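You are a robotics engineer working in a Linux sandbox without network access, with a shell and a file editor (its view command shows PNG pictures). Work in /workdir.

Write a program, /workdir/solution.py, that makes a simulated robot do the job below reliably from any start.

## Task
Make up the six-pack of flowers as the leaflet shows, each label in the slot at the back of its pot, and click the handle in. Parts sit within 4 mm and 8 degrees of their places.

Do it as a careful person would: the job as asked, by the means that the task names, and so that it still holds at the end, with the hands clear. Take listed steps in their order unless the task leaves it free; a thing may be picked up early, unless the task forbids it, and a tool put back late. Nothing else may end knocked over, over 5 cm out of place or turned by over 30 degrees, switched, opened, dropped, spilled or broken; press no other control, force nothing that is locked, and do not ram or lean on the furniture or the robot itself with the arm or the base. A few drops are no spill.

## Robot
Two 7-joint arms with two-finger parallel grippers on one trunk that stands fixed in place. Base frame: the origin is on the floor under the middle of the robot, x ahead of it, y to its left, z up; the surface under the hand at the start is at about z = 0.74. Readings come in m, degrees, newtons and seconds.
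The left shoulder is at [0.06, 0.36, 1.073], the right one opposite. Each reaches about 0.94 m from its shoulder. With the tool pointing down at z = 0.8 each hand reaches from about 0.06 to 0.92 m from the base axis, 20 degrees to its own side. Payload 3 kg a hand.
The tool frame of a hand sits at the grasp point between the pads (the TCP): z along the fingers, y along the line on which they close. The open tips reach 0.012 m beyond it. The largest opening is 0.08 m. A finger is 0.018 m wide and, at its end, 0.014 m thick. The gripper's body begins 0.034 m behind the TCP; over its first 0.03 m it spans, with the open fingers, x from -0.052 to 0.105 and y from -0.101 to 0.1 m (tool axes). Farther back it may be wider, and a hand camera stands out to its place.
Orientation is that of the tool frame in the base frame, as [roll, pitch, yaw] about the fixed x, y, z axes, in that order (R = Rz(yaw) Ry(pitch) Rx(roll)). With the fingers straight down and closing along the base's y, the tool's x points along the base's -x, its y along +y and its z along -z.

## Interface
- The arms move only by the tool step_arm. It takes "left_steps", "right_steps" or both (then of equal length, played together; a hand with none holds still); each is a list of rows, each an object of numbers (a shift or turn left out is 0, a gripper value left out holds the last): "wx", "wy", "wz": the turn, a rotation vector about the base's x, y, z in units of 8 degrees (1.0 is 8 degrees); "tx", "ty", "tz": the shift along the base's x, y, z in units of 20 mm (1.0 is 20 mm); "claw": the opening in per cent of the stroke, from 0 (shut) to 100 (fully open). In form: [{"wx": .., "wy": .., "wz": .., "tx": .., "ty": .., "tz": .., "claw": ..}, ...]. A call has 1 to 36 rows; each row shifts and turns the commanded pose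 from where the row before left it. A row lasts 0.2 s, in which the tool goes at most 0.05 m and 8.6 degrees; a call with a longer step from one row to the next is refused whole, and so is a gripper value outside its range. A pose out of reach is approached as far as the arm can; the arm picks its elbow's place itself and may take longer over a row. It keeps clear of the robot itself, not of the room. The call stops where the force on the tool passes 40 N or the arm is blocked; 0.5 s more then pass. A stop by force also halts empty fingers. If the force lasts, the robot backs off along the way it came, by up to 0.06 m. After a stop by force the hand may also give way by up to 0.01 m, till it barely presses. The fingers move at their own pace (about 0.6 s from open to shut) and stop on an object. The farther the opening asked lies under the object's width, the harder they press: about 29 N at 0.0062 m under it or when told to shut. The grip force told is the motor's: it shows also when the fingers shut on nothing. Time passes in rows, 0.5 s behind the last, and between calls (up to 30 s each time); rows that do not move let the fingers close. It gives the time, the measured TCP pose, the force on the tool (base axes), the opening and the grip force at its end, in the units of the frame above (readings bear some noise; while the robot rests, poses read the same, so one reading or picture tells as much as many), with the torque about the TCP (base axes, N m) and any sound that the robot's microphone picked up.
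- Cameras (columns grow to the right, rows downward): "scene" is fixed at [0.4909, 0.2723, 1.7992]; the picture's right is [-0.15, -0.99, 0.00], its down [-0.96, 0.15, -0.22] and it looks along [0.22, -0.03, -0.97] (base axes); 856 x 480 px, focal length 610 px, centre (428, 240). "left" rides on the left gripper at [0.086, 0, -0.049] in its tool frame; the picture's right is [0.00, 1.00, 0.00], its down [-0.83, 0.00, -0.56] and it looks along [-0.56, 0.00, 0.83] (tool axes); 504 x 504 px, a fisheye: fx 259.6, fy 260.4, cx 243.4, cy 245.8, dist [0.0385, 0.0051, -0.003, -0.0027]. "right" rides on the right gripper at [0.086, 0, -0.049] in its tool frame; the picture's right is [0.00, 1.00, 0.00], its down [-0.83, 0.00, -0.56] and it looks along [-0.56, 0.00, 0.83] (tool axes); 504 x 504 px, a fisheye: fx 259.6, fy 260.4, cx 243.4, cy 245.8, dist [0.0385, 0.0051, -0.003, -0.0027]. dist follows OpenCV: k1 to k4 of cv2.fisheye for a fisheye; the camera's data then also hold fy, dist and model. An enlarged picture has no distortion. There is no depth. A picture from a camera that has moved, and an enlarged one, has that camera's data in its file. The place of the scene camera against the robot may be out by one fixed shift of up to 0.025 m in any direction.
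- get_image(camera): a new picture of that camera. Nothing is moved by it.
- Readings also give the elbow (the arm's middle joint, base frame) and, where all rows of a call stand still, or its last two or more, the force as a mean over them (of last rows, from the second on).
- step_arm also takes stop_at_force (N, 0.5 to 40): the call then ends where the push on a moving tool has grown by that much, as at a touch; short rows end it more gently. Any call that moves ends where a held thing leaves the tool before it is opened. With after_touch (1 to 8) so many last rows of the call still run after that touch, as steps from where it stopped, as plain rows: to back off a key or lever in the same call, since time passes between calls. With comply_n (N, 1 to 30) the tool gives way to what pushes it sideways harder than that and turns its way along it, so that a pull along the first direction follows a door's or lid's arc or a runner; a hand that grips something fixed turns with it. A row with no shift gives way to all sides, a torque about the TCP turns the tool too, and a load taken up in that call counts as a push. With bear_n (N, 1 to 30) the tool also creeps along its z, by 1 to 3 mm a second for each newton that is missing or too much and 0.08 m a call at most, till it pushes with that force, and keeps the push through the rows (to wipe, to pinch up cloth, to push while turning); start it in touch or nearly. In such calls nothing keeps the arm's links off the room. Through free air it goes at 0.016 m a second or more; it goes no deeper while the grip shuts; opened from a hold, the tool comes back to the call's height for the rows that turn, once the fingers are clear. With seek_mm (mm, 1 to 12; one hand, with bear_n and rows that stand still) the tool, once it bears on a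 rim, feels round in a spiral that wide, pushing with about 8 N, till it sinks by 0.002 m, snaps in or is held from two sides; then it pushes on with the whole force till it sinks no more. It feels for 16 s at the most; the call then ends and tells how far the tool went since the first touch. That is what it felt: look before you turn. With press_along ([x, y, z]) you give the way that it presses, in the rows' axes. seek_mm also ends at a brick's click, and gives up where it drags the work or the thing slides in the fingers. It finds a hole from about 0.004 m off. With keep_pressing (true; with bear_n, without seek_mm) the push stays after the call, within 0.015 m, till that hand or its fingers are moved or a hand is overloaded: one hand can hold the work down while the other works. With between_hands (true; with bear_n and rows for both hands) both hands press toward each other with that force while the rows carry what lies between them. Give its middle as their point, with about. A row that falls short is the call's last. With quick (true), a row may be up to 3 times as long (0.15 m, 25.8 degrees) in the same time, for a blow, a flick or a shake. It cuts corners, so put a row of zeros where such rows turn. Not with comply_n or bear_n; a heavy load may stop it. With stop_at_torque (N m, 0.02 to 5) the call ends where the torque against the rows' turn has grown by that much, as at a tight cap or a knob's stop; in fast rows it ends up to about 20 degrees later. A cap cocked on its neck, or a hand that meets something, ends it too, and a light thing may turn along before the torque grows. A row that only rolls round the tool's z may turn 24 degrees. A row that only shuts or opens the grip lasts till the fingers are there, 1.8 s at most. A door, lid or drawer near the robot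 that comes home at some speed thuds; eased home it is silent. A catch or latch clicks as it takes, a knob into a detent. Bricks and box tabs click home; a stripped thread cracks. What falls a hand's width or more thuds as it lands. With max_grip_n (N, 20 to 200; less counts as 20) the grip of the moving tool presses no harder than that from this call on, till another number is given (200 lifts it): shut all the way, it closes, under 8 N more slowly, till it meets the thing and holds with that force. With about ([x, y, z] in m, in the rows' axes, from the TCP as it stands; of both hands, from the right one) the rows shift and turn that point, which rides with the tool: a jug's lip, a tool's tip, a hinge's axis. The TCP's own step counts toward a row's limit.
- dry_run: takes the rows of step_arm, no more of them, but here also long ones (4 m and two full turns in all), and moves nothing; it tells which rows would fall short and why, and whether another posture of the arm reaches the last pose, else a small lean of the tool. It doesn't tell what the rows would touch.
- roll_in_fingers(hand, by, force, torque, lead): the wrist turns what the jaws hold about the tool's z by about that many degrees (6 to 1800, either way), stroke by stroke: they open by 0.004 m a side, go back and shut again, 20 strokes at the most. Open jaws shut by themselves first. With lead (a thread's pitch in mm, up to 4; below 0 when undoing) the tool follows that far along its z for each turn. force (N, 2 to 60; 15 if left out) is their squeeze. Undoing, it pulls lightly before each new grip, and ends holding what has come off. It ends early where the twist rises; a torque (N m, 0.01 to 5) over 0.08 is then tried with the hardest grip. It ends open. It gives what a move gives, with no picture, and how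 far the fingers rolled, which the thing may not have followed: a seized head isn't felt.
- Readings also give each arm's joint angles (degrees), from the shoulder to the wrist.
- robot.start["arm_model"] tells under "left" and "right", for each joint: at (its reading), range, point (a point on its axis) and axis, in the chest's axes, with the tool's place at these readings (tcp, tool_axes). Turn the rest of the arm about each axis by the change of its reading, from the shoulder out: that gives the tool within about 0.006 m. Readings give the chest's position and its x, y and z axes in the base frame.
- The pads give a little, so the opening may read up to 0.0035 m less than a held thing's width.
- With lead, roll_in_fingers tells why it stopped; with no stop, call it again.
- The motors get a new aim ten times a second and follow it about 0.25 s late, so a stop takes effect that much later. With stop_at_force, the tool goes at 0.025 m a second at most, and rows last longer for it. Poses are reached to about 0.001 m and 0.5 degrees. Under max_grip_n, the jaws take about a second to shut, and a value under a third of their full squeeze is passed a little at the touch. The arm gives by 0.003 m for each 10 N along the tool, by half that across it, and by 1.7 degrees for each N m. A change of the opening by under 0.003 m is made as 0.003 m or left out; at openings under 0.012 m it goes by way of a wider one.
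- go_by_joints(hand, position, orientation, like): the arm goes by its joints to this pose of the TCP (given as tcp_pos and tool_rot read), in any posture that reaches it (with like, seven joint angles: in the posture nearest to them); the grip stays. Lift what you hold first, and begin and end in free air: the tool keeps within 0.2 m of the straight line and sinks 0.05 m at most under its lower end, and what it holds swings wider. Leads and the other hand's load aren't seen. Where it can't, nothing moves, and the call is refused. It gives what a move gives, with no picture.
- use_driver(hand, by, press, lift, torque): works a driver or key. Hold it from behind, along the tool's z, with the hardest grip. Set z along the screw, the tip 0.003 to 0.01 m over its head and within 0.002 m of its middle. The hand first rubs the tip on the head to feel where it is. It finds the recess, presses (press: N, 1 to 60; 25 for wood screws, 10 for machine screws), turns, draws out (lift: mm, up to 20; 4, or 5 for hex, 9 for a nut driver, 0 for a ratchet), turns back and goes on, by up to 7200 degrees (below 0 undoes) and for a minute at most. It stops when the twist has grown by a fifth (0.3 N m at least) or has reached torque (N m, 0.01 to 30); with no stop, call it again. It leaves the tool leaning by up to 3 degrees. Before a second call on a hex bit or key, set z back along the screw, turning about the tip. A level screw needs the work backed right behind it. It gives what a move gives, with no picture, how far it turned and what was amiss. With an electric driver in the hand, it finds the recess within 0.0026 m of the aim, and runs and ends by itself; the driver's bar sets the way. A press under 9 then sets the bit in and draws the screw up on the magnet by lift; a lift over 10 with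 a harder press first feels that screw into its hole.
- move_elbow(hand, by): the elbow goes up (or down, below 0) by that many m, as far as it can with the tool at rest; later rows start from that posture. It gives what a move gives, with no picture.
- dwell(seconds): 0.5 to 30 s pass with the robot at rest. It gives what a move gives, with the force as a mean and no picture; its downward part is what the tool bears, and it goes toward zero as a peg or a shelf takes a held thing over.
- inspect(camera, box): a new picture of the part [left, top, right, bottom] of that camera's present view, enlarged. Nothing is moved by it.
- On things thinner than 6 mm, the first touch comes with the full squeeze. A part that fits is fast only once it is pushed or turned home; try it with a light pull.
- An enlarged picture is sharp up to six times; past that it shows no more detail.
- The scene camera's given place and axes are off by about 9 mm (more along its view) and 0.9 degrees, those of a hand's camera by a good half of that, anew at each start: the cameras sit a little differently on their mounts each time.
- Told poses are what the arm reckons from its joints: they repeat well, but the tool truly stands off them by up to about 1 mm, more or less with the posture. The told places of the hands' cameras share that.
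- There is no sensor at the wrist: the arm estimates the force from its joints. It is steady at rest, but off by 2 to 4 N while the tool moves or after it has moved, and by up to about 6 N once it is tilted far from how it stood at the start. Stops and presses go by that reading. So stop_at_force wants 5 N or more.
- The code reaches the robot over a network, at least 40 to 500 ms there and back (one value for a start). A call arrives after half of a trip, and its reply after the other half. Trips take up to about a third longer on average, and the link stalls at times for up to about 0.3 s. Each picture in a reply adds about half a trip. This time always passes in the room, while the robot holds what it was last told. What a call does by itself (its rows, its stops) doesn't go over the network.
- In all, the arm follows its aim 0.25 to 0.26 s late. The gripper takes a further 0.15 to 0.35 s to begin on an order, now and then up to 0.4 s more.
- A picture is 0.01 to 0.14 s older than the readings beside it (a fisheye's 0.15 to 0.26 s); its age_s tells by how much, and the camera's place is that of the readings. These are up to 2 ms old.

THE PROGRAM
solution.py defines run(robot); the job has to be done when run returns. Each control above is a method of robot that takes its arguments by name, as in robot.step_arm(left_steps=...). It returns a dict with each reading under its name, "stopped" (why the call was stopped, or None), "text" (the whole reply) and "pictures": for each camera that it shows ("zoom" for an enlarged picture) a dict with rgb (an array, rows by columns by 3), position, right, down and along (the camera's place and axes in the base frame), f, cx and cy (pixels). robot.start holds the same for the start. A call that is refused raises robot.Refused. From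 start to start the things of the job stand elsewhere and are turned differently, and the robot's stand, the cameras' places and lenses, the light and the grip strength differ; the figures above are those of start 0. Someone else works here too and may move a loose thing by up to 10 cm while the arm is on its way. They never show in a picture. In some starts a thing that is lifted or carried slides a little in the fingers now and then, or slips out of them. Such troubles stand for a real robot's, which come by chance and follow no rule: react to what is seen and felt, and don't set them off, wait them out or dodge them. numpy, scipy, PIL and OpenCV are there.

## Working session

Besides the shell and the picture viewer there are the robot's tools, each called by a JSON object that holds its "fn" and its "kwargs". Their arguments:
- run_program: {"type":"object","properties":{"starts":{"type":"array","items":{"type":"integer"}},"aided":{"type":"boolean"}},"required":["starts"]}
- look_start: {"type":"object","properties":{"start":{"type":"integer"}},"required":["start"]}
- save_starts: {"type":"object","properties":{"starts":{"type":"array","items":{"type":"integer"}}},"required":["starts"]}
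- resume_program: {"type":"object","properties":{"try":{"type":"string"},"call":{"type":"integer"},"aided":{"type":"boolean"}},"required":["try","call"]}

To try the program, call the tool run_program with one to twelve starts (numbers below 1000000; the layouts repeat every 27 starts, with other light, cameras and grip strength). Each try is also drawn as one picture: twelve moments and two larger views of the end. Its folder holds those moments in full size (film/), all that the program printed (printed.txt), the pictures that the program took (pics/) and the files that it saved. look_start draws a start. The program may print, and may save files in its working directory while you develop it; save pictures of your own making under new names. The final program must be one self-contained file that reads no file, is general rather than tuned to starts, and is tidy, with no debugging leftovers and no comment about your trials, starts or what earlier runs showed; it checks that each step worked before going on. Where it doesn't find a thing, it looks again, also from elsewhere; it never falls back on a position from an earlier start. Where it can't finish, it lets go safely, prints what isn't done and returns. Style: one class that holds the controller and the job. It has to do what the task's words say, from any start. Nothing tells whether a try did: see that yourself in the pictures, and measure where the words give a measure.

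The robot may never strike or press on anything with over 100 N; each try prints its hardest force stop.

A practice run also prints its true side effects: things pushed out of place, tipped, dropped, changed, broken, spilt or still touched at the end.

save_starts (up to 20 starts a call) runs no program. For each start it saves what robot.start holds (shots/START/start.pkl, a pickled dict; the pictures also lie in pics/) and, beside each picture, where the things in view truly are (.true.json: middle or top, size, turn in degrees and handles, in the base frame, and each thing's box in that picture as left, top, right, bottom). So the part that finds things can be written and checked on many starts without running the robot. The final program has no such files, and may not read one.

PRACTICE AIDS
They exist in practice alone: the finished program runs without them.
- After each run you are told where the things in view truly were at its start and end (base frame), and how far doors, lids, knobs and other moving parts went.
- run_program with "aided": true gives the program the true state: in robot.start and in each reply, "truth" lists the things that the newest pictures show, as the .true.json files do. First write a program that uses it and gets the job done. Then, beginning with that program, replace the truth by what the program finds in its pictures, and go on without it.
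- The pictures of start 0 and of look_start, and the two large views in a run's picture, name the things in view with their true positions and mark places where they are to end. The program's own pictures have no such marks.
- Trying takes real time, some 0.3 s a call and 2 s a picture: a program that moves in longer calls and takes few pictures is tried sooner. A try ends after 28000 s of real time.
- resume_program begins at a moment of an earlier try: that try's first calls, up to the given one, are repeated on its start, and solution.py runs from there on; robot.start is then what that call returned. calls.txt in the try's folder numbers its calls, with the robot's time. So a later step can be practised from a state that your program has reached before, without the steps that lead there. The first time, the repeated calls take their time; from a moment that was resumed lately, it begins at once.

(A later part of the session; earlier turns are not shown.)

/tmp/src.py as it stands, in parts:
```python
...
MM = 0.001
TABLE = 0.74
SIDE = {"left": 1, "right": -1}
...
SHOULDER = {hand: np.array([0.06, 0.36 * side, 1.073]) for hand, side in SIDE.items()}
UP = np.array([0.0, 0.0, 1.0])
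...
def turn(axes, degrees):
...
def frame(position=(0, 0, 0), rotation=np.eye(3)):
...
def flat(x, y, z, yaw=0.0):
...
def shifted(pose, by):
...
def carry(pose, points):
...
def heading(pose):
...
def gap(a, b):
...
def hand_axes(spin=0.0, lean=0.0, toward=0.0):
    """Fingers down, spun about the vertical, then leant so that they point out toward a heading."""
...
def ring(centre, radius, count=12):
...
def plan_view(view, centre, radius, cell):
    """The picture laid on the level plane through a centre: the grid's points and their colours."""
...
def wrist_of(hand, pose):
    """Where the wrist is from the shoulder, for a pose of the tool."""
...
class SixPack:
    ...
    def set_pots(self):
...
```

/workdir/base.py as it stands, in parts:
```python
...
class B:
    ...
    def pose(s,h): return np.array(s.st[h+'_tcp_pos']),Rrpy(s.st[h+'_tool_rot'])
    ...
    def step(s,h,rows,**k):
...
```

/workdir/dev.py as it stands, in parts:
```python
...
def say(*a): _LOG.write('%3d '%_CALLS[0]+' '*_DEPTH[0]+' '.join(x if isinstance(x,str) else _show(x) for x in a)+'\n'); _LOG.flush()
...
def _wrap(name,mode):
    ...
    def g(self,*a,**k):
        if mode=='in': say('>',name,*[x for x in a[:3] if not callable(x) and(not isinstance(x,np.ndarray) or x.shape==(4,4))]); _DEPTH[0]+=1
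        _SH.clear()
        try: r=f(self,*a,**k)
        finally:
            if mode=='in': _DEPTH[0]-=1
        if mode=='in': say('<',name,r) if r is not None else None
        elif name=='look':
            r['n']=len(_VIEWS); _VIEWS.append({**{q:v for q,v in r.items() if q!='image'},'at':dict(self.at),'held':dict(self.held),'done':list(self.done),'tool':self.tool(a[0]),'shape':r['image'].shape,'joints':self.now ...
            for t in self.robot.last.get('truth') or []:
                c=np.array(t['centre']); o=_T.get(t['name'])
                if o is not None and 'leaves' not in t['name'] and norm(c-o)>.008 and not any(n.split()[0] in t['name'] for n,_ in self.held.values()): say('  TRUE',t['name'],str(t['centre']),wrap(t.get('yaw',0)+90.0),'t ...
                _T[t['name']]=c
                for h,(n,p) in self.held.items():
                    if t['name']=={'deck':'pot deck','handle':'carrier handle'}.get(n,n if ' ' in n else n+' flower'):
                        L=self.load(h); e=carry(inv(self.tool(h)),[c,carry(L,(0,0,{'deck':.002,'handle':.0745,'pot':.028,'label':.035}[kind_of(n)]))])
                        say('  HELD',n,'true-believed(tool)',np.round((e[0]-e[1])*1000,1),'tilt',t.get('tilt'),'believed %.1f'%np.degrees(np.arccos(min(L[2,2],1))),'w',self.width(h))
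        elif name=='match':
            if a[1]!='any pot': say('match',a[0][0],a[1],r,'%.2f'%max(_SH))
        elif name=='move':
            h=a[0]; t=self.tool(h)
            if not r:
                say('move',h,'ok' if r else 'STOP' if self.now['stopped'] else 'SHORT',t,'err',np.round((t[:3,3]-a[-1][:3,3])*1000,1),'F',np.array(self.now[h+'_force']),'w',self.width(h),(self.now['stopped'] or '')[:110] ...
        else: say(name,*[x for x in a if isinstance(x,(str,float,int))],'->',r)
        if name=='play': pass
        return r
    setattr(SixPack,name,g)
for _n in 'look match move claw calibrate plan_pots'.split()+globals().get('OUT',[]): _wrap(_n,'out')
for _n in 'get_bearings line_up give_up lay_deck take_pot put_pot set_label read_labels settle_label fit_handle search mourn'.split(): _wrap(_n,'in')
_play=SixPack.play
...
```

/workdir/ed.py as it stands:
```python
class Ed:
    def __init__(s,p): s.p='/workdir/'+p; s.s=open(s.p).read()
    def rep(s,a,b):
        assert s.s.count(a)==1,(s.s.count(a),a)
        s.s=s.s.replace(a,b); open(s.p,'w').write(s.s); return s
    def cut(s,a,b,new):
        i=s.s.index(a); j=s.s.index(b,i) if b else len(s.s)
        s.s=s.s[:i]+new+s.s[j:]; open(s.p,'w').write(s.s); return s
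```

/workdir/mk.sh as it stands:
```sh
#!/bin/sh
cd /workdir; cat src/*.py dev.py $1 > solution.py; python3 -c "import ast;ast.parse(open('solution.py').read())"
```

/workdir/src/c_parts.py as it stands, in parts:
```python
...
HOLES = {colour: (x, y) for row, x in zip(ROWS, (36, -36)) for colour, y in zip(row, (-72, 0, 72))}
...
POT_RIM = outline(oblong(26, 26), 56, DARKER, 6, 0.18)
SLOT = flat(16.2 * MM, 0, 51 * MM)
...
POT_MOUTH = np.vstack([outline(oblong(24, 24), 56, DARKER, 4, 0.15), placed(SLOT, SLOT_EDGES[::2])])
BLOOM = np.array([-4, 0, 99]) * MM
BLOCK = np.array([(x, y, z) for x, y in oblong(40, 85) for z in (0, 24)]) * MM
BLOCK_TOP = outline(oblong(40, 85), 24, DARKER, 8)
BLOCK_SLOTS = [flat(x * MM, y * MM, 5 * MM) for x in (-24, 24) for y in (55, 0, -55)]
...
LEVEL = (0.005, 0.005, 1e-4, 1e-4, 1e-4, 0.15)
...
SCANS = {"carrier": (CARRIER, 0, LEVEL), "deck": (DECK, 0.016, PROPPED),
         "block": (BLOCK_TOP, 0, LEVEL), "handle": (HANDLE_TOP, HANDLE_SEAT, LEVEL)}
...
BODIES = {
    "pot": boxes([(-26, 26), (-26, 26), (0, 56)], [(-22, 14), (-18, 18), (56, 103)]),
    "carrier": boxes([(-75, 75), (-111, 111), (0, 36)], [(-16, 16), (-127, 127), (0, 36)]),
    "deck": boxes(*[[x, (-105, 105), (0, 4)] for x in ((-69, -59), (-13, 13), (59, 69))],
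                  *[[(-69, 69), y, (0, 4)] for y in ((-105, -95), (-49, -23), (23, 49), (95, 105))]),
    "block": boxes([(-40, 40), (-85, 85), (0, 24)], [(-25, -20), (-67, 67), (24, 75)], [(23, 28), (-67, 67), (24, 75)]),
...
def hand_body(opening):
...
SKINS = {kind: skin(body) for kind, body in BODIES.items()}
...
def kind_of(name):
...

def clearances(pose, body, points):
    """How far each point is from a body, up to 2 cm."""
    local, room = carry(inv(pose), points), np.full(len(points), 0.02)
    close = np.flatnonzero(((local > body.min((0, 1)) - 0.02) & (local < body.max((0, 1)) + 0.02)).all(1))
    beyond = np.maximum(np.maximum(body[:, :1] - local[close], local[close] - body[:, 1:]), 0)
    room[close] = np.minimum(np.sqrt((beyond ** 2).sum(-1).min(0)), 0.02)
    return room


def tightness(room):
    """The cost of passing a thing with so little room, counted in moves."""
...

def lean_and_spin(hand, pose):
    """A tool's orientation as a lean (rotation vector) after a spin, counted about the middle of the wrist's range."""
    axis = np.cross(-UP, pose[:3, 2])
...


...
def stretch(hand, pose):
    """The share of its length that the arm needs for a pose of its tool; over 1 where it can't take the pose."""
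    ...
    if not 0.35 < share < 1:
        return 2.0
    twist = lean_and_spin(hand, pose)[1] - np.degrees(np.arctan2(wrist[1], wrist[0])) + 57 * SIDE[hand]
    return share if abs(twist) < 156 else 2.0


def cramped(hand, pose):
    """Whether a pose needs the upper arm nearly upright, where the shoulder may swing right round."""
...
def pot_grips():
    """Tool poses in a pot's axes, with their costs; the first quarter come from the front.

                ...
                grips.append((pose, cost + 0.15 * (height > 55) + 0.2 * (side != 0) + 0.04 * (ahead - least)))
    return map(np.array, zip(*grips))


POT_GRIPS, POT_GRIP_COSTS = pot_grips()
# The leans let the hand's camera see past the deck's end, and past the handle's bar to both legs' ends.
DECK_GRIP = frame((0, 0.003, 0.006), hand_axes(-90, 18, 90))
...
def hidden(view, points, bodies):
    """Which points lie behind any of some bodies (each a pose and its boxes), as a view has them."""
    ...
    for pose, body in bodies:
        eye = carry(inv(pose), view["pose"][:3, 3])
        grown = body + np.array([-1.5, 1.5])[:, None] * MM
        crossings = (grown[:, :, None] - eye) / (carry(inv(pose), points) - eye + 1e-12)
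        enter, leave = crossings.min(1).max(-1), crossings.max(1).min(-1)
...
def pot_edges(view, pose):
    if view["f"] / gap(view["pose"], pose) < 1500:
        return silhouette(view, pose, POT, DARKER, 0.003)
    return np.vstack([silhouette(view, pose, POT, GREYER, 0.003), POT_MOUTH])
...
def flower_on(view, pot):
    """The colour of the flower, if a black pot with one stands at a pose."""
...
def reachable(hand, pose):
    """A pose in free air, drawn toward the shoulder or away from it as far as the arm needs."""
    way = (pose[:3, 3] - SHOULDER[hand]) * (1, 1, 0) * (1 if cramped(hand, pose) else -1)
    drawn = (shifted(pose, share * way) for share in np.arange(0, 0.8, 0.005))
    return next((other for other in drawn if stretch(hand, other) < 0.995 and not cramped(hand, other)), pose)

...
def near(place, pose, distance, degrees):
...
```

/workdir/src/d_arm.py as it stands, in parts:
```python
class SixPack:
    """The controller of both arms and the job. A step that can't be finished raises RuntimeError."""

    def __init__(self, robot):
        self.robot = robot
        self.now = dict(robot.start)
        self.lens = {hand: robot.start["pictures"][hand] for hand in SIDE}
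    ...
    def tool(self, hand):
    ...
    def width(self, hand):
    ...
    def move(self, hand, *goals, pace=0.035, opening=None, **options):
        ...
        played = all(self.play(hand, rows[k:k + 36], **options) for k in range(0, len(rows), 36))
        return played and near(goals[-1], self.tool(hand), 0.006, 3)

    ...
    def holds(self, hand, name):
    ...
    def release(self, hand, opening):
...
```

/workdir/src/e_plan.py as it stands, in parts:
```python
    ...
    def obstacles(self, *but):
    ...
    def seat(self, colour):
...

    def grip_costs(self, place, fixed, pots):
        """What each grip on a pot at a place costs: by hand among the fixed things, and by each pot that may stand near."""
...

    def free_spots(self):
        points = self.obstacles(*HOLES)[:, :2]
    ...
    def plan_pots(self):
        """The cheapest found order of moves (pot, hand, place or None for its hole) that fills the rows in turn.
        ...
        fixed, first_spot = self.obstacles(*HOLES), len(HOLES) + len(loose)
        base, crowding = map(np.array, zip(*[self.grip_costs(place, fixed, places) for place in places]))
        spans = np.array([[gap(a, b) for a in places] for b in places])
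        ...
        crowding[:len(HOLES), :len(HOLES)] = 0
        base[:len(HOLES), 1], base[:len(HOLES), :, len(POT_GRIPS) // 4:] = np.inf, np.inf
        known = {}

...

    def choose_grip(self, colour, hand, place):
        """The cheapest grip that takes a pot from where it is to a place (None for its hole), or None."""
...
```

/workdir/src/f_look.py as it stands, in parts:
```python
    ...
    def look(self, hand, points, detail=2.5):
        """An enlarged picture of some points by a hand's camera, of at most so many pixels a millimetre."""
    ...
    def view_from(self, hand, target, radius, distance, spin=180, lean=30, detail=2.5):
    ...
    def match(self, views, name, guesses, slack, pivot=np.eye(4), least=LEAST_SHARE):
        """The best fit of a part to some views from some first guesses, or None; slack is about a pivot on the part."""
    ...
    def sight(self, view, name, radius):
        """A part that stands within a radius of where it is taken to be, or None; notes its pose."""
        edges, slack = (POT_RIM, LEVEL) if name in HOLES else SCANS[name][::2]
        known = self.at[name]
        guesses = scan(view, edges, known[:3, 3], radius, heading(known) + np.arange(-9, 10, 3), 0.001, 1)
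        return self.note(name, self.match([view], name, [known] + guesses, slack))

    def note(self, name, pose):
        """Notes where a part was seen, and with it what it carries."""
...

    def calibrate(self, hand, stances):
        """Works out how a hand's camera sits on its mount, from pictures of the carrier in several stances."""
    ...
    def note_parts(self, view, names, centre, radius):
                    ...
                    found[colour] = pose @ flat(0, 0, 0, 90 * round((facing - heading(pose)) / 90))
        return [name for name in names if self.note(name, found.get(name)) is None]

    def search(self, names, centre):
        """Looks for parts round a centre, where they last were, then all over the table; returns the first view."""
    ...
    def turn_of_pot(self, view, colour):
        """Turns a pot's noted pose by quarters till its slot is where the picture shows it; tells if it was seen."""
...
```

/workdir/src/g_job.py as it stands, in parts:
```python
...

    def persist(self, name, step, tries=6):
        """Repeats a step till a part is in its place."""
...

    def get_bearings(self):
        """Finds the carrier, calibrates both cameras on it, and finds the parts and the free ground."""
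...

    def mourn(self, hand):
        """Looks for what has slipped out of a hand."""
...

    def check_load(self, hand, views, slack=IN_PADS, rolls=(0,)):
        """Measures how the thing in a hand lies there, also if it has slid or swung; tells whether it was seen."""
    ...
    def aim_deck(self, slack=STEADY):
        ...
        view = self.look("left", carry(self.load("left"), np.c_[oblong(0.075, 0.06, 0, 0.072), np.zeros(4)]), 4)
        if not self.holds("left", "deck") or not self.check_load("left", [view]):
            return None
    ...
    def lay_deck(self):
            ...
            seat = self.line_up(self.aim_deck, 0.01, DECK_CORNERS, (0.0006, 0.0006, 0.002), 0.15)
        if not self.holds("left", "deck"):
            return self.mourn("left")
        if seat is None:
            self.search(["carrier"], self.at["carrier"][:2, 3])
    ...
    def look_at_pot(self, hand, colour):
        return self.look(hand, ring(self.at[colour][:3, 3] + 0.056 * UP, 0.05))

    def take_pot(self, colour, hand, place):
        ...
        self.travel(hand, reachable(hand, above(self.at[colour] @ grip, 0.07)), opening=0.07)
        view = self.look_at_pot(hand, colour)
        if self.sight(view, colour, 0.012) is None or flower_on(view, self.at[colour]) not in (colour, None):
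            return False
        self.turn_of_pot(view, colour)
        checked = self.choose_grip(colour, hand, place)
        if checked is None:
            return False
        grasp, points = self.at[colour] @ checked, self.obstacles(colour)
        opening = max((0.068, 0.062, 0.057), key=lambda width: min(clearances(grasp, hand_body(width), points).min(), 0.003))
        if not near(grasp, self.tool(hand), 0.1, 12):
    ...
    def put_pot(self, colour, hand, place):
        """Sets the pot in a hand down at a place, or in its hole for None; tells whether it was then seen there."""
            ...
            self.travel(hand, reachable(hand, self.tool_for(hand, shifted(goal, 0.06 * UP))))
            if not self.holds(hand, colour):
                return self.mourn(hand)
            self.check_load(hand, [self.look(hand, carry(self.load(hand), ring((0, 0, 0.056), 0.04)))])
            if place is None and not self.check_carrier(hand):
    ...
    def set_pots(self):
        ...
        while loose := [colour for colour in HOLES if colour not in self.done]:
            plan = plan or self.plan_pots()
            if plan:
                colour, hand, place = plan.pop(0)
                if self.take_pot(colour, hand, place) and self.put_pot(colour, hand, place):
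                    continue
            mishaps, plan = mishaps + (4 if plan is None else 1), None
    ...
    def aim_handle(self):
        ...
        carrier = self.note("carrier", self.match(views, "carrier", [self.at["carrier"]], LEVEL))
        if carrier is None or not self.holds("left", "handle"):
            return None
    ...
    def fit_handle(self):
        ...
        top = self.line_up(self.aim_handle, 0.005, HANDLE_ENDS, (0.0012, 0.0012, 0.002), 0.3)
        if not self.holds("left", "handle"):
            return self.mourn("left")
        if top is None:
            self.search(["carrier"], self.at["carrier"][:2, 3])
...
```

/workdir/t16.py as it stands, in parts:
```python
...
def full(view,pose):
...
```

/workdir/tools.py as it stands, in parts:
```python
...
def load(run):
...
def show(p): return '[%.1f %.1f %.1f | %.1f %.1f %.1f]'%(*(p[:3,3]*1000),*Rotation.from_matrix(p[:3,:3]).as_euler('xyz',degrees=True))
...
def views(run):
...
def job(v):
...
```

View /workdir/v/a.png

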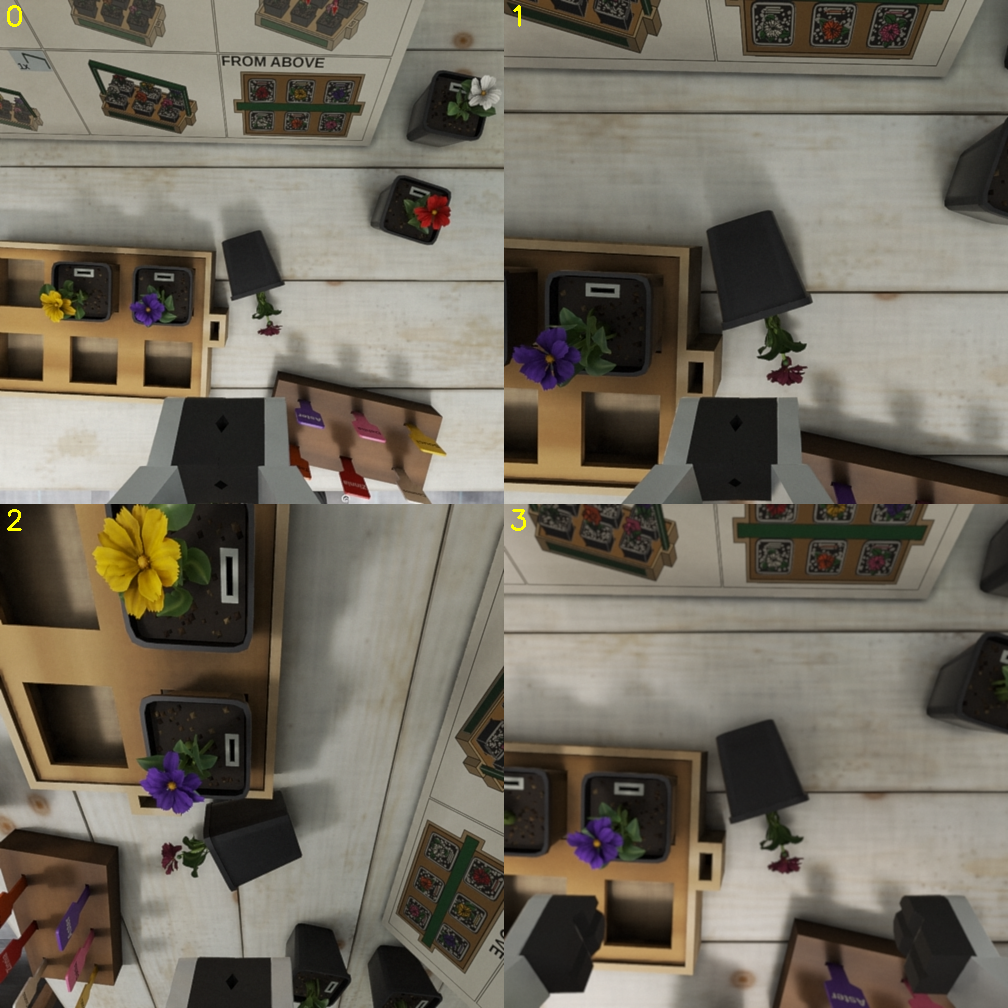

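```bash
cd /workdir && for r in 024_start66 025_start66; do echo $r; cut -c1-150 runs/$r/trace.txt | head -14; done; grep -B3 -A2 "left the tool; the commanded pose is" runs/02[13]_*/trace.txt | grep -v start66 | cut -c1-190 | head -30
```

```text
024_start66
  1 T pink flower [0.843, -0.002, 0.768] -9 0
  3 [833.5 31.2 835.0|179.8 -29.8 -9.0] 0.0516 217.8
  4 [828.5 60.9 835.1|179.9 -29.8 -9.0] 0.0516 219.3
  5 TEXT stopped in row 4 (left hand): the held thing left the tool; the commanded pose is now the measured one
  5 move left STOP [832.7 30.7 834.6|179.9 -29.7 -8.9] err [-0.8 -0.2 -0.5] F [-0.6 -0.3 -0.1] w 0.0423 4 (left hand): the held thing left the tool; t
  5 [832.7 30.7 834.6|179.9 -29.7 -8.9] 0.0423 221
  7 T pink flower [0.773, 0.044, 0.763] -12 83
  7 end (deck yellow purple) {left[9.5 -2.5 5.2|-0.3 0.0 0.1] right[1.9 -2.4 0.2|-0.4 -0.2 0.1]} clock 222.2
025_start66
  2 match v0 pink [842.7 -0.7 740.1|0.0 -0.0 -8.8] 0.90
  5 claw left 0 -> 0.0519
  7 [839.0 30.3 839.8|-179.9 -49.9 -8.5] 0.0519 216.1
  8 [838.7 59.6 839.8|-179.9 -49.9 -8.5] 0.0519 217.6
  9 TEXT stopped in row 4 (left hand): the held thing left the tool; the commanded pose is now the measured one
  9 move left STOP [838.6 29.3 839.7|-179.9 -49.9 -8.5] err [-0.1 -0.3 -0.1] F [ 1.2 -0.4  0.6] w 0.0438 4 (left hand): the held thing left the tool; 
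  9 [838.6 29.3 839.7|-179.9 -49.9 -8.5] 0.0438 219.2
 11 T pink flower [0.768, 0.023, 0.763] 12 83
 11 end (deck yellow purple) {left[9.5 -2.5 5.2|-0.3 0.0 0.1] right[1.9 -2.4 0.2|-0.4 -0.2 0.1]} clock 220.4
runs/023_start62/trace.txt- 81 < take_pot True
runs/023_start62/trace.txt- 81 > put_pot pink left [619.7 113.5 740.0|0.0 0.0 -10.8]
runs/023_start62/trace.txt- 82  TEXT heard: thud, thud
runs/023_start62/trace.txt: 82  TEXT stopped in row 18 (left hand): the held thing left the tool; the commanded pose is now the measured one
runs/023_start62/trace.txt- 82  move left STOP [609.6 116.4 858.8|180.0 -34.9 -10.8] err [ 0.8 -0.2  3.7] F [-1.4 -0.8  1.6] w 0.0319 18 (left hand): the held thing left the tool; the comman
runs/023_start62/trace.txt- 82  > mourn left
--
--
runs/023_start69/trace.txt- 24 > lay_deck
runs/023_start69/trace.txt- 27  match v10 deck [625.8 493.8 756.1|0.1 0.0 -3.8] 1.00
runs/023_start69/trace.txt- 30  claw left 0 -> 0.0244
runs/023_start69/trace.txt: 31  TEXT stopped in row 6 (left hand): the held thing left the tool; the commanded pose is now the measured one
runs/023_start69/trace.txt- 31  move left STOP [636.5 460.2 860.4|179.9 -18.1 85.8] err [-73.7 236.7  14.8] F [-0.3 -0.3  0.6] w 0 6 (left hand): the held thing left the tool; the commanded 
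runs/023_start69/trace.txt- 32    HELD deck true-believed(tool) [  5.  -14.2 104.5] tilt 0 believed 0.1 w 0
```

```bash
cd /workdir && cat > t17.py <<'EOF'
from tools import *
st=pickle.load(open(sorted(glob.glob('shots/*/start.pkl'))[0],'rb'))
print([j['range'] for j in (st['arm_model']['left']['joints'] if 'joints' in st['arm_model']['left'] else [])] or st['arm_model']['left'])
rows=[]
for r in glob.glob('runs/023_*'):
    for v in pickle.load(open(r+'/dev.pkl','rb'))['views']:
        h=v['hand']; p=v['tool']; w=wrist_of(h,p); R=norm(w)
        beta=np.degrees(np.arccos(min((R*R+.3928**2-.3266**2)/(2*R*.3928),1)))
        line=np.degrees(np.arccos(-w[2]/R)); out=np.degrees(np.arctan2(p[:2,2]@w[:2]/norm(w[:2]),-p[2,2]))
        rows.append((line-beta-out,v['joints'][5],v['joints'][4],R/.7185,v['joints'][2]))
rows=np.array(rows); d=rows[:,1]-rows[:,0]
for lo,hi in ((-90,-20),(-20,0),(0,20),(20,40),(40,90)):
    m=(rows[:,0]>lo)&(rows[:,0]<=hi)
    if m.any(): print(lo,hi,m.sum(),np.percentile(d[m],(0,10,50,90,100)),rows[m,1].min())
EOF
python3 t17.py
```

```text
{'at': [5.61, -27.34, 7.11, 145.21, 3.68, 62.04, 10.12], 'range': [[-164.0, 164.0], [-99.0, 99.0], [-164.0, 164.0], [6.0, 174.0], [-164.0, 164.0], [-33.0, 179.0], [-209.0, 119.0]], 'point': [[0.06, 0.36, 0.0], [0.06, 0.36, 0.0], [-0.0844, 0.3742, 0.2807], [-0.0131, 0.3569, 0.3183], [0.3577, 0.2848, 0.2107], [0.3577, 0.2848, 0.2107], [0.4443, 0.2693, 0.1037]], 'axis': [[0.0, 0.0, -1.0], [0.0978, 0.9952, 0.0], [0.4571, -0.0449, -0.8883], [0.2064, 0.9768, 0.0568], [-0.869, 0.1563, 0.4695], [0.1771, 0.9842, 0.0002], [0.0006, -0.0003, 1.0]], 'slides': [False, False, False, False, False, False, False], 'tcp': [0.4442, 0.2693, 0.0037], 'tool_axes': [[-1.0, 0.0015, 0.0006], [0.0015, 1.0, 0.0003], [-0.0006, 0.0003, -1.0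]]}
-20 0 15 [-18.296 -16.987 -15.111  -6.093   0.441] -26.1
0 20 85 [-11.784 -11.101  -8.829  -4.698  -0.197] -6.9
20 40 184 [-12.073 -11.646  -9.333  -4.817  -0.549] 10.3
40 90 263 [-12.359 -12.135 -11.088  -7.655  -4.567] 29.4
```

```bash
cd /workdir && cat > /tmp/e.py <<'EOF'
import sys; sys.path.insert(0,'/workdir')
from ed import Ed
c=Ed('src/c_parts.py')
c.rep('''BLOOM = np.array([-4, 0, 99]) * MM
''','''BLOOM = np.array([-4, 0, 99]) * MM
FALLEN = frame((-0.03, 0, 0.0188), turn("y", 82.2))  # a pot on its side with its plant along x, from the spot under it
''')
c.rep('''def clearances(pose, body, points):''','''def fallen(pose):
    return pose[2, 2] < 0.7


def headroom(pose, body):
    """How far a body's lowest corner is above the table."""
    return (body * pose[2, :3]).min(1).sum(1).min() + pose[2, 3] - TABLE


def clearances(pose, body, points):''')
c.rep('''    twist = lean_and_spin(hand, pose)[1] - np.degrees(np.arctan2(wrist[1], wrist[0])) + 57 * SIDE[hand]
    return share if abs(twist) < 156 else 2.0
''','''    twist = lean_and_spin(hand, pose)[1] - np.degrees(np.arctan2(wrist[1], wrist[0])) + 57 * SIDE[hand]
    forearm = np.arccos(-wrist[2] / norm(wrist)) - np.arccos(min(0.9146 * share + 0.0843 / share, 1))
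    bend = np.arctan2(pose[:2, 2] @ wrist[:2] / norm(wrist[:2]), -pose[2, 2]) - forearm
    return share if abs(twist) < 156 and np.degrees(bend) < 16 else 2.0
''')
c.rep('''    return map(np.array, zip(*grips))


POT_GRIPS, POT_GRIP_COSTS = pot_grips()
''','''    return grips


POT_GRIPS = pot_grips()
FRONT_GRIPS = POT_GRIPS[:len(POT_GRIPS) // 4]
RIGHTING_GRIPS = [(frame((-ahead * MM, 0, 0.053), hand_axes(spin, lean)), abs(lean - 45) / 30 + 0.03 * ahead)
                  for spin in (0, 180) for lean in range(40, 75, 5) for ahead in (12, 18, 24)]
''')
c.rep('''    way = (pose[:3, 3] - SHOULDER[hand]) * (1, 1, 0) * (1 if cramped(hand, pose) else -1)
    drawn = (shifted(pose, share * way) for share in np.arange(0, 0.8, 0.005))
''','''    way = (pose[:3, 3] - SHOULDER[hand]) * (1, 1, 0)
    drawn = (shifted(pose, sign * share * way) for share in np.arange(0, 0.8, 0.005) for sign in (-1, 1))
''')
c.rep('''    if view["f"] / gap(view["pose"], pose) < 1500:
''','''    eye = carry(inv(pose), view["pose"][:3, 3])
    if view["f"] / norm(eye) < 1500 or eye[2] < 0.1 or fallen(pose):
''')
d=Ed('src/d_arm.py')
d.rep('''    """The controller of both arms and the job. A step that can't be finished raises RuntimeError."""
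''','''    """The controller of both arms and the job.

    A step that can't be finished raises RuntimeError; a move in which a hand loses its load raises InterruptedError.
    """
''')
d.rep('''        return played and near(goals''','''        if hand in self.held and (not self.holds(hand, self.held[hand][0]) or "left the tool" in str(self.now["stopped"])):
            raise InterruptedError(hand)
        return played and near(goals''')
e=Ed('src/e_plan.py')
e.cut('    def grip_costs(','    def free_spots','''    def grip_costs(self, place, grips, fixed, pots=()):
        """What each grip on a pot at a place costs: by hand among the fixed things, and by each pot that may stand near."""
        base, crowding = np.full((2, len(grips)), np.inf), np.zeros((len(pots), len(grips)))
        distances = np.array([gap(place, pot) for pot in pots])
        close, hand_boxes = np.flatnonzero(distances < 0.22), hand_body(0.056)
        points = np.reshape([carry(pots[k], SKINS["pot"]) for k in close], (-1, 3))
        for g, (grip, cost) in enumerate(grips):
            grasp = place @ grip
            shares = np.array([stretch(hand, grasp) for hand in SIDE])
            if shares.min() < 0.997:
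                cost += tightness(min(clearances(grasp, hand_boxes, fixed).min(), headroom(grasp, hand_boxes) - 0.003))
                base[:, g] = np.where(shares < 0.997, cost + 40 * np.maximum(shares - 0.985, 0), np.inf)
                if np.isfinite(cost) and len(close):
                    crowding[close, g] = tightness(clearances(grasp, hand_boxes, points).reshape(len(close), -1).min(1))
        crowding[distances < 0.055] = np.inf
        return base, crowding

''')
e.rep('self.grip_costs(place, fixed, places) for place','self.grip_costs(place, POT_GRIPS, fixed, places) for place')
e.rep('''len(POT_GRIPS) // 4:] = np.inf, np.inf
''','''len(FRONT_GRIPS):] = np.inf, np.inf
        base[first_spot:] += np.array([near_edge(spot) for spot in places[first_spot:]])[:, None, None]
''')
e.cut('    def choose_grip(',None,'''    def plan_righting(self, colour):
        """The cheapest move that stands a fallen pot up on a free spot, as a plan, or None."""
        fixed, others = self.obstacles(colour), [self.at[name] for name in HOLES if name != colour]
        spots = [spot for spot in self.free_spots() if min(gap(spot, other) for other in others) > 0.085]
        costs = self.grip_costs(self.at[colour], RIGHTING_GRIPS, fixed)[0] + [
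            self.grip_costs(spot, RIGHTING_GRIPS, fixed)[0] + near_edge(spot) + gap(spot, self.at[colour]) for spot in spots]
        spot, hand, _ = np.unravel_index(costs.argmin(), costs.shape)
        return [(colour, list(SIDE)[hand], spots[spot])] if np.isfinite(costs.min()) else None

    def choose_grip(self, colour, hand, place):
        """The cheapest grip that takes a pot from where it is to a place (None for its hole), or None."""
        grips = RIGHTING_GRIPS if fallen(self.at[colour]) else FRONT_GRIPS if place is None else POT_GRIPS
        fixed, costs = self.obstacles(*HOLES), 0
        for end in (self.at[colour], self.seat(colour) if place is None else place):
            pots = [self.at[name] for name in HOLES if name != colour and (place is not None or name not in self.done)]
            base, crowding = self.grip_costs(end, grips, fixed, pots)
            costs = costs + base[list(SIDE).index(hand)] + crowding.sum(0)
        return grips[costs.argmin()][0] if np.isfinite(costs.min()) else None
''')
c.rep('''def lean_and_spin(hand, pose):''','''def near_edge(spot):
    """The cost of setting a pot down near the table's front edge, counted in moves."""
    return 8 * max(0.69 - spot[0, 3], 0)


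def lean_and_spin(hand, pose):''')
f=Ed('src/f_look.py')
f.rep('''        edges, slack = (POT_RIM, LEVEL) if name in HOLES else SCANS[name][::2]
        known = self.at[name]
''','''        edges, slack = (POT_RIM, LEVEL) if name in HOLES else SCANS[name][::2]
        known = self.at[name]
        if fallen(known):
            return self.note(name, self.find_fallen(view, name, (known @ inv(FALLEN))[:3, 3], radius + 0.04))
''')
f.rep('''    def calibrate(self, hand, stances):''','''    def find_fallen(self, view, colour, centre, radius):
        """A pot that lies on its side within a radius of a centre, or None: the widest black patch that nothing explains."""
        grid, colours, shown = plan_view(view, np.r_[centre[:2], TABLE + 0.03], radius, 0.003)
        others = [body for name, body in view["bodies"].items() if name != colour]
        red, green, blue = (colours / view["white"]).transpose(2, 0, 1)
        black = shown & (green < 0.4) & (abs(red - blue) < 0.08) & ~hidden(view, grid.reshape(-1, 3), others).reshape(shown.shape)
        depth = cv2.distanceTransform(np.pad(black, 1).astype(np.uint8), cv2.DIST_L2, 5)[1:-1, 1:-1] * 0.003
        if depth.max() < 0.012:
            return None
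        x, y, _ = grid.reshape(-1, 3)[depth.argmax()]
        guesses = [flat(x, y, TABLE, yaw) @ FALLEN for yaw in range(0, 360, 15)]
        return self.match([view], colour, guesses, LEVEL, inv(FALLEN), {"pot": 0.55})

    def calibrate(self, hand, stances):''')
f.rep('''        return [name for name in names if self.note(name, found.get(name)) is None]
''','''        missing = [name for name in names if self.note(name, found.get(name)) is None]
        for colour in sorted(set(missing) & set(HOLES) & set(self.at), key=lambda name: norm(self.at[name][:2, 3] - centre[:2])):
            view["bodies"].update({name: (self.at[name], BODIES[kind_of(name)]) for name in names if name not in missing})
            if self.note(colour, self.find_fallen(view, colour, centre, radius)) is not None:
                missing.remove(colour)
        return missing
''')
g=Ed('src/g_job.py')
g.cut('    def persist(','    def get_bearings','''    def attempt(self, step):
        """Tells whether a step worked; looks for whatever slipped out of a hand meanwhile."""
        try:
            return step()
        except InterruptedError as slip:
            name = self.held[slip.args[0]][0]
            self.release(slip.args[0], 0.07)
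            self.at[name] = flat(*self.at[name][:2, 3], TABLE, heading(self.at[name]))
            self.search([name], self.at[name][:2, 3])
            return False

    def persist(self, name, step, tries=6):
        """Repeats a step till a part is in its place."""
        if not any(self.attempt(step) for _ in range(tries)):
            raise RuntimeError(f"the {name} could not be put in its place")
        self.done.append(name)

''')
g.cut('    def mourn(','    def check_load','')
g.rep('''        if not self.holds("left", "deck") or not self.check_load("left", [view]):''','''        if not self.check_load("left", [view]):''')
g.rep('''        if not self.holds("left", "deck"):
            return self.mourn("left")
''','')
g.rep('''            if not self.holds(hand, colour):
                return self.mourn(hand)
''','')
g.rep('''        if not self.holds("left", "handle"):
            return self.mourn("left")
''','')
g.rep('''        if carrier is None or not self.holds("left", "handle"):''','''        if carrier is None:''')
g.rep('''        return self.look(hand, ring(self.at[colour][:3, 3] + 0.056 * UP, 0.05))
''','''        return self.look(hand, ring(carry(self.at[colour], (0, 0, 0.042)), 0.06))

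    def check_pot(self, hand, colour):
        """Sees whether a pot is where it is taken to be, and which way its slot faces, from other sides if need be."""
        view = self.look_at_pot(hand, colour)
        if self.sight(view, colour, 0.012) is None:
            return False
        if fallen(self.at[colour]):
            return True
        if flower_on(view, self.at[colour]) not in (colour, None):
            return False
        for spin in (-90, 90, 0):
            if self.turn_of_pot(view, colour):
                break
            view = self.view_from(hand, carry(self.at[colour], SLOT[:3, 3]), 0.06, 0.22, spin, 0)
        return True
''')
g.rep('''        view = self.look_at_pot(hand, colour)
        if self.sight(view, colour, 0.012) is None or flower_on(view, self.at[colour]) not in (colour, None):
            return False
        self.turn_of_pot(view, colour)
        checked = self.choose_grip(colour, hand, place)
        if checked is None:
            return False
        grasp, points = self.at[colour] @ checked, self.obstacles(colour)
''','''        if not self.check_pot(hand, colour) or (grip := self.choose_grip(colour, hand, place)) is None:
            return False
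        grasp, points = self.at[colour] @ grip, self.obstacles(colour)
''')
g.rep('''            plan = plan or self.plan_pots()
            if plan:
                colour, hand, place = plan.pop(0)
                if self.take_pot(colour, hand, place) and self.put_pot(colour, hand, place):
''','''            lying = [colour for colour in loose if fallen(self.at[colour])]
            plan = plan or (self.plan_righting(lying[0]) if lying else self.plan_pots())
            if plan:
                move = plan.pop(0)
                if self.attempt(lambda: self.take_pot(*move) and self.put_pot(*move)):
''')
v=Ed('dev.py')
v.rep("'look match move claw calibrate plan_pots'","'look match move claw calibrate plan_pots plan_righting'")
v.rep("search mourn'","search'")
v.rep("        finally:\n            if mode=='in': _DEPTH[0]-=1","        except InterruptedError:\n            if name=='move': say('SLIP',self.tool(a[0]),self.width(a[0]))\n            raise\n        finally:\n            if mode=='in': _DEPTH[0]-=1")
EOF
python3 /tmp/e.py && sed -i "s/'mourn'/'SLIP'/" sm.py && cat > t18.py <<'EOF'
from tools import *
V=views('028:66')
for v in V:
    s=job(v); s.at['pink']=flat(.85,.05,TABLE); v['bodies'].pop('pink',0)
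    t=time.time(); _f=fit; S=[]
    def fit(*a,**k):
        r=_f(*a,**k); S.append((round(r[1],2),round(heading(r[0])))); return r
    import tools; tools.fit=fit
    p=s.find_fallen(v,'pink',np.array([.82,.05]),.2); tools.fit=fit=_f
    print(None if p is None else (show(p@inv(FALLEN)),carry(p,(0,0,.028))),sorted(S)[::-1][:8],time.time()-t)
    if p is not None: P=p
st=pickle.load(open('runs/028_start66/dev.pkl','rb'))['state']; s.__dict__.update(st); s.at['pink']=P
t=time.time(); pl=s.plan_righting('pink'); print(pl and (pl[0][1],show(pl[0][2])),time.time()-t)
print(s.grip_costs(P,RIGHTING_GRIPS,s.obstacles('pink'))[0].reshape(2,2,7,3).transpose(0,1,3,2).round(1))
EOF
python3 t18.py
```

```text
('[783.4 59.3 740.0 | 0.0 0.0 -162.9]', array([0.786, 0.06 , 0.763])) [(0.8, -163), (0.8, -163), (0.8, -163), (0.78, -163), (0.54, 31), (0.54, 31), (0.53, 31), (0.5, -74)] 0.40602564811706543
('[783.6 59.3 740.0 | 0.0 0.0 -162.8]', array([0.786, 0.06 , 0.763])) [(0.68, -163), (0.68, -163), (0.68, -163), (0.66, -163), (0.38, 97), (0.37, 97), (0.37, -1), (0.36, 32)] 0.3889179229736328
('[783.4 59.0 740.0 | -0.0 0.0 -163.2]', array([0.786, 0.06 , 0.763])) [(0.8, -163), (0.79, -163), (0.79, -163), (0.79, -163), (0.49, 51), (0.49, 50), (0.43, 115), (0.4, 115)] 0.396014928817749
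('[783.8 55.8 740.0 | -0.0 -0.0 -162.9]', array([0.786, 0.057, 0.763])) [(0.71, -163), (0.7, -163), (0.7, -163), (0.7, -163), (0.39, 32), (0.35, 1), (0.34, 97), (0.34, -62)] 0.3814523220062256
('right', '[808.7 -188.7 740.0 | 0.0 0.0 -17.1]') 0.5546834468841553
[[[[2.5 1.8 1.7 1.7 4.7 inf inf]
   [1.3 1.2 1.3 1.5 2.6 inf inf]
   [1.2 1.  1.3 2.5 inf inf inf]]

  [[inf inf inf inf inf inf inf]
   [inf inf inf inf inf inf inf]
   [inf inf inf inf inf inf inf]]]


 [[[2.5 1.8 1.7 1.7 4.7 inf inf]
   [1.3 1.2 1.3 1.5 2.6 inf inf]
   [1.2 1.  1.3 2.5 inf inf inf]]

  [[inf inf inf inf inf inf inf]
   [inf inf inf inf inf inf inf]
   [inf inf inf inf inf inf inf]]]]
```

```bash
cd /workdir && cat > ex.py <<'EOF'
def experiment(s):
    s.set_pots()
EOF
python3 mkres.py 023_start66 ex.py 29
```

```text
(no output)
```

{"fn": "resume_program", "kwargs": {"try": "023_start66", "call": 84, "aided": true}}

```text
start 66: the program ran to its end; ended at 571 s after 105 calls; force stops 0; side effects: none; picture: runs/029_start66/film.png
truly, at the start (base frame, m): plant carrier middle [0.729, 0.211, 0.758], turned -93.0 degrees; pot deck middle [0.637, 0.529, 0.758], turned -100.0 degrees; red flower middle [0.838, -0.087, 0.768], turned -107.0 degrees; red label middle [0.588, -0.037, 0.78], turned -103.0 degrees; yellow flower middle [0.732, -0.165, 0.768], turned -93.0 degrees; yellow label middle [0.625, -0.102, 0.78], turned -103.0 degrees; purple flower middle [0.763, 0.011, 0.768], turned -91.0 degrees; purple label middle [0.65, 0.005, 0.78], turned -103.0 degrees; white flower middle [0.928, -0.121, 0.768], turned -101.0 degrees; white label middle [0.579, -0.091, 0.78], turned -103.0 degrees; orange flower middle [0.759, -0.069, 0.768], turned -103.0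 degrees; orange label middle [0.603, 0.016, 0.78], turned -103.0 degrees; pink flower middle [0.843, -0.002, 0.768], turned -99.0 degrees; pink label middle [0.638, -0.048, 0.78], turned -103.0 degrees; carrier handle middle [0.842, 0.507, 0.819], turned -88.0 degrees; yellow flower leaves middle [0.729, -0.163, 0.822], turned to 0.0 degrees (shut 0.0, open 75.0)
truly, at the end (base frame, m): plant carrier middle [0.729, 0.211, 0.758], turned -93.0 degrees; pot deck middle [0.729, 0.21, 0.771], turned -93.0 degrees; red flower middle [0.838, -0.087, 0.768], turned -107.0 degrees; red label middle [0.588, -0.037, 0.78], turned -103.0 degrees; yellow flower middle [0.765, 0.208, 0.773], turned -93.0 degrees; yellow label middle [0.625, -0.102, 0.78], turned -103.0 degrees; purple flower middle [0.762, 0.136, 0.773], turned -93.0 degrees; purple label middle [0.65, 0.005, 0.78], turned -103.0 degrees; white flower middle [0.928, -0.121, 0.768], turned -101.0 degrees; white label middle [0.579, -0.091, 0.78], turned -103.0 degrees; orange flower middle [0.569, 0.091, 0.768], turned -103.0 degrees; orange label middle [0.603, 0.016, 0.78], turned -103.0 degrees; pink flower middle [0.779, 0.03, 0.763], turned -123.0 degrees; pink label middle [0.638, -0.048, 0.78], turned -103.0 degrees; carrier handle middle [0.842, 0.507, 0.819], turned -88.0 degrees; pink flower leaves middle [0.733, 0.06, 0.765], turned to -0.0 degrees (shut 0.0, open 75.0)
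truly, parts that move: yellow flower leaves turns from 0 (shut) to 75 (open) degrees: 0 at the start, 0 to 0 on the way, 0 at the end; purple flower leaves turns from 0 (shut) to 75 (open) degrees: -0 at the start, -0 to -0 on the way, -0 at the end; orange flower leaves turns from 0 (shut) to 75 (open) degrees: -0 at the start, -0 to -0 on the way, -0 at the end; pink flower leaves turns from 0 (shut) to 75 (open) degrees: -0 at the start, -0 to -0 on the way, -0 at the end; red flower leaves turns from 0 (shut) to 75 (open) degrees: 0 at the start, 0 to 0 on the way, 0 at the end
t the remaining pots")
RuntimeError: no way was found to set the remaining pots
```

```bash
cd /workdir; grep -v HELD runs/029_start66/trace.txt | cut -c1-170 | head -60; ls runs/029_start66/pics | wc -l
```

```text
  0 plan_pots -> ((pink left [868.7 51.3 740.0|0.0 0.0 -9.8]) (red left None) (orange left None) (pink left None) (white right [838.7 -28.7 740.0|0.0 0.0 -12.4]) (white l
  0 > take_pot pink left [868.7 51.3 740.0|0.0 0.0 -9.8]
  2  match v0 pink [842.9 -1.1 740.1|0.0 -0.0 -8.9] 0.88
  2  match v0 pink slot [859.0 -3.6 791.1|0.0 -0.0 -9.2] 1.00
  4  match v1 pink [842.7 -1.2 740.1|0.0 0.0 -8.9] 0.85
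  6  claw left 0 -> 0.0516
  6 < take_pot True
  6 > put_pot pink left [868.7 51.3 740.0|0.0 0.0 -9.8]
  7  TEXT heard: thud
  7  TEXT stopped in row 9 (left hand): the held thing left the tool; the commanded pose is now the measured one
  7  SLIP [854.2 53.6 897.4|179.9 -29.9 -9.7] 0.0418
  8 claw left 0.07 -> 0.0699
  8 > search (pink)
 10    TRUE pink flower [0.779, 0.03, 0.763] -33 tilt 83 was [0.843, -0.002, 0.768]
 10  match v2 pink [801.7 15.6 758.8|-0.0 82.2 146.1] 0.87
 10 < search v2
 10 > search (red pink orange white)
 13  match v3 pink [801.1 12.0 758.8|-0.0 82.2 145.7] 0.87
 13 < search v3
 13 plan_righting pink -> ((pink left [718.7 -268.7 740.0|0.0 0.0 -20.6]))
 13 > take_pot pink left [718.7 -268.7 740.0|0.0 0.0 -20.6]
 16  match v4 pink None 0.22
 16 < take_pot False
 16 > search (red pink orange white)
 19  match v5 pink [801.2 12.6 758.8|-0.0 82.2 147.3] 0.82
 21 < search v5
 21 plan_righting pink -> ((pink left [718.7 -268.7 740.0|0.0 0.0 -20.6]))
 21 > take_pot pink left [718.7 -268.7 740.0|0.0 0.0 -20.6]
 24  match v7 pink None 0.28
 24 < take_pot False
 24 > search (red pink orange white)
 27  match v8 pink [800.7 12.4 758.8|-0.0 82.2 146.7] 0.89
 27  match v8 orange None 0.48
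 32 < search v8
 32 plan_righting pink -> ((pink left [718.7 -268.7 740.0|0.0 0.0 -20.6]))
 32 > take_pot pink left [718.7 -268.7 740.0|0.0 0.0 -20.6]
 34  match v11 pink None 0.20
 34 < take_pot False
 34 > search (red pink orange white)
 37  match v12 pink [801.0 12.1 758.8|-0.0 82.2 145.8] 0.86
 37 < search v12
 37 plan_righting pink -> ((pink left [718.7 -268.7 740.0|0.0 0.0 -20.6]))
 37 > take_pot pink left [718.7 -268.7 740.0|0.0 0.0 -20.6]
 40  match v13 pink None 0.19
 40 < take_pot False
 40 > search (red pink orange white)
 43  match v14 pink [801.3 11.7 758.8|-0.0 82.2 146.6] 0.82
 45 < search v14
 45 plan_righting pink -> ((pink left [718.7 -268.7 740.0|0.0 0.0 -20.6]))
 45 > take_pot pink left [718.7 -268.7 740.0|0.0 0.0 -20.6]
 48  match v16 pink None 0.20
 48 < take_pot False
 48 > search (red pink orange white)
 51  match v17 pink [800.8 12.2 758.8|0.0 82.2 146.4] 0.88
 51  match v17 orange None 0.53
 56 < search v17
 56 plan_righting pink -> ((pink left [718.7 -268.7 740.0|0.0 0.0 -20.6]))
 56 > take_pot pink left [718.7 -268.7 740.0|0.0 0.0 -20.6]
 58  match v20 pink None 0.22
 58 < take_pot False
80
```

```bash
cd /workdir && python3 t12.py "029:66:2,3,4,7" 2 1.0
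```

```text
(no output)
```

View /workdir/v/a.png

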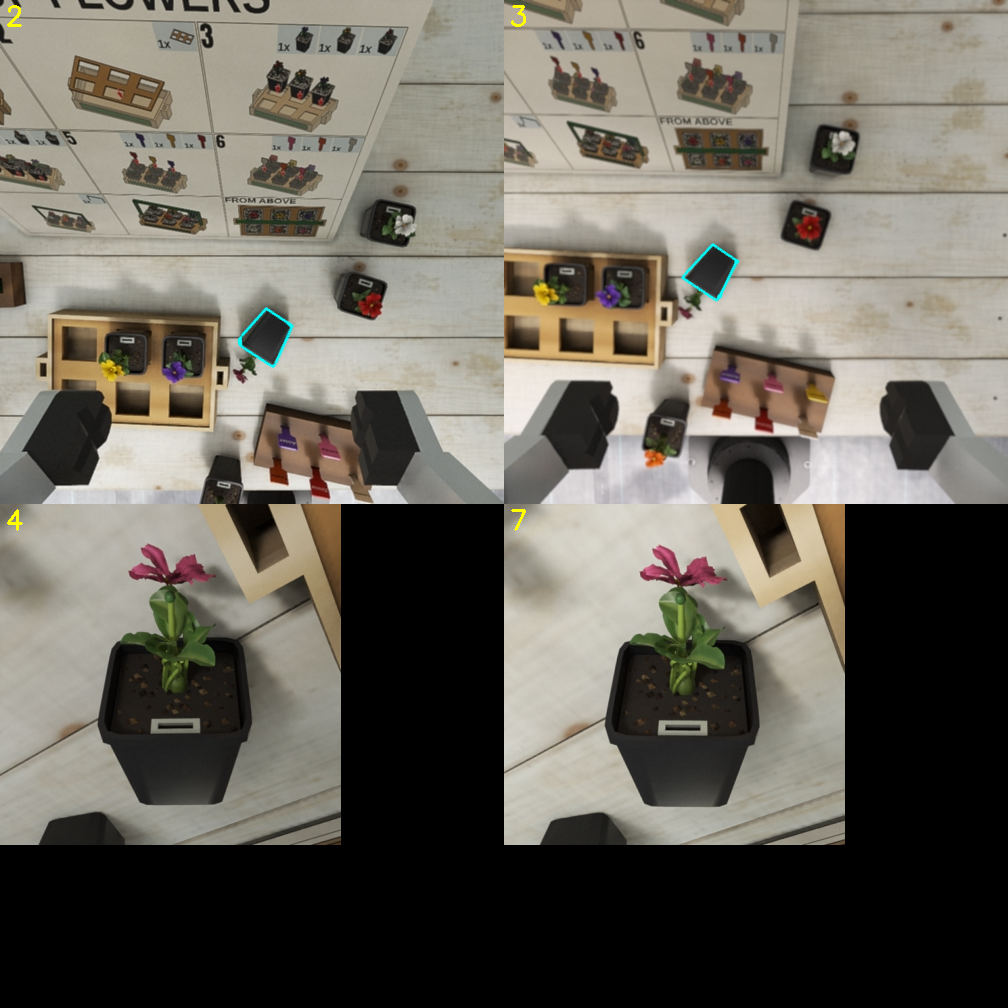

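```bash
cd /workdir && cat > /tmp/e.py <<'EOF'
import sys; sys.path.insert(0,'/workdir')
from ed import Ed
f=Ed('src/f_look.py')
f.rep('''            return self.note(name, self.find_fallen(view, name, (known @ inv(FALLEN))[:3, 3], radius + 0.04))
''','''            guesses = [known] + [shifted(known, by) for by in ring((0, 0, 0), radius / 2, 8)]
            return self.note(name, self.match([view], name, guesses, LEVEL, inv(FALLEN)))
''')
f.rep('{"pot": 0.55}','{"pot": 0.6}')
EOF
python3 /tmp/e.py; cat > t18.py <<'EOF'
from tools import *
import tools
V=views('029:66')
for i in (4,7,11,13):
    v=V[i]; s=job(v); _f=fit; S=[]
    def fit(*a,**k):
        r=_f(*a,**k); S.append((round(r[1],2),round(heading(r[0])))); return r
    tools.fit=fit
    p=s.sight(v,'pink',.012); tools.fit=fit=_f
    print(None if p is None else (show(p@inv(FALLEN)),carry(p,(0,0,.028))),sorted(S)[::-1][:8])
EOF
python3 t18.py; python3 mkres.py 023_start66 ex.py 29
```

```text
('[776.3 32.1 740.0 | -0.0 0.0 146.7]', array([0.778, 0.031, 0.763])) [(0.57, 147), (0.57, 147), (0.53, 147), (0.53, 147), (0.5, 147), (0.5, 147), (0.34, 149), (0.26, 145)]
('[776.2 32.4 740.0 | -0.0 0.0 146.5]', array([0.778, 0.031, 0.763])) [(0.51, 147), (0.5, 147), (0.5, 147), (0.5, 147), (0.47, 147), (0.43, 149), (0.34, 149), (0.17, 144)]
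('[778.3 30.3 740.0 | -0.0 -0.0 148.9]', array([0.78 , 0.029, 0.763])) [(0.59, 149), (0.58, 149), (0.57, 149), (0.55, 146), (0.52, 146), (0.51, 145), (0.47, 148), (0.17, 149)]
('[778.0 29.9 740.0 | -0.0 -0.0 148.8]', array([0.78 , 0.029, 0.763])) [(0.58, 149), (0.57, 149), (0.53, 145), (0.52, 146), (0.52, 145), (0.51, 146), (0.51, 145), (0.2, 143)]
```

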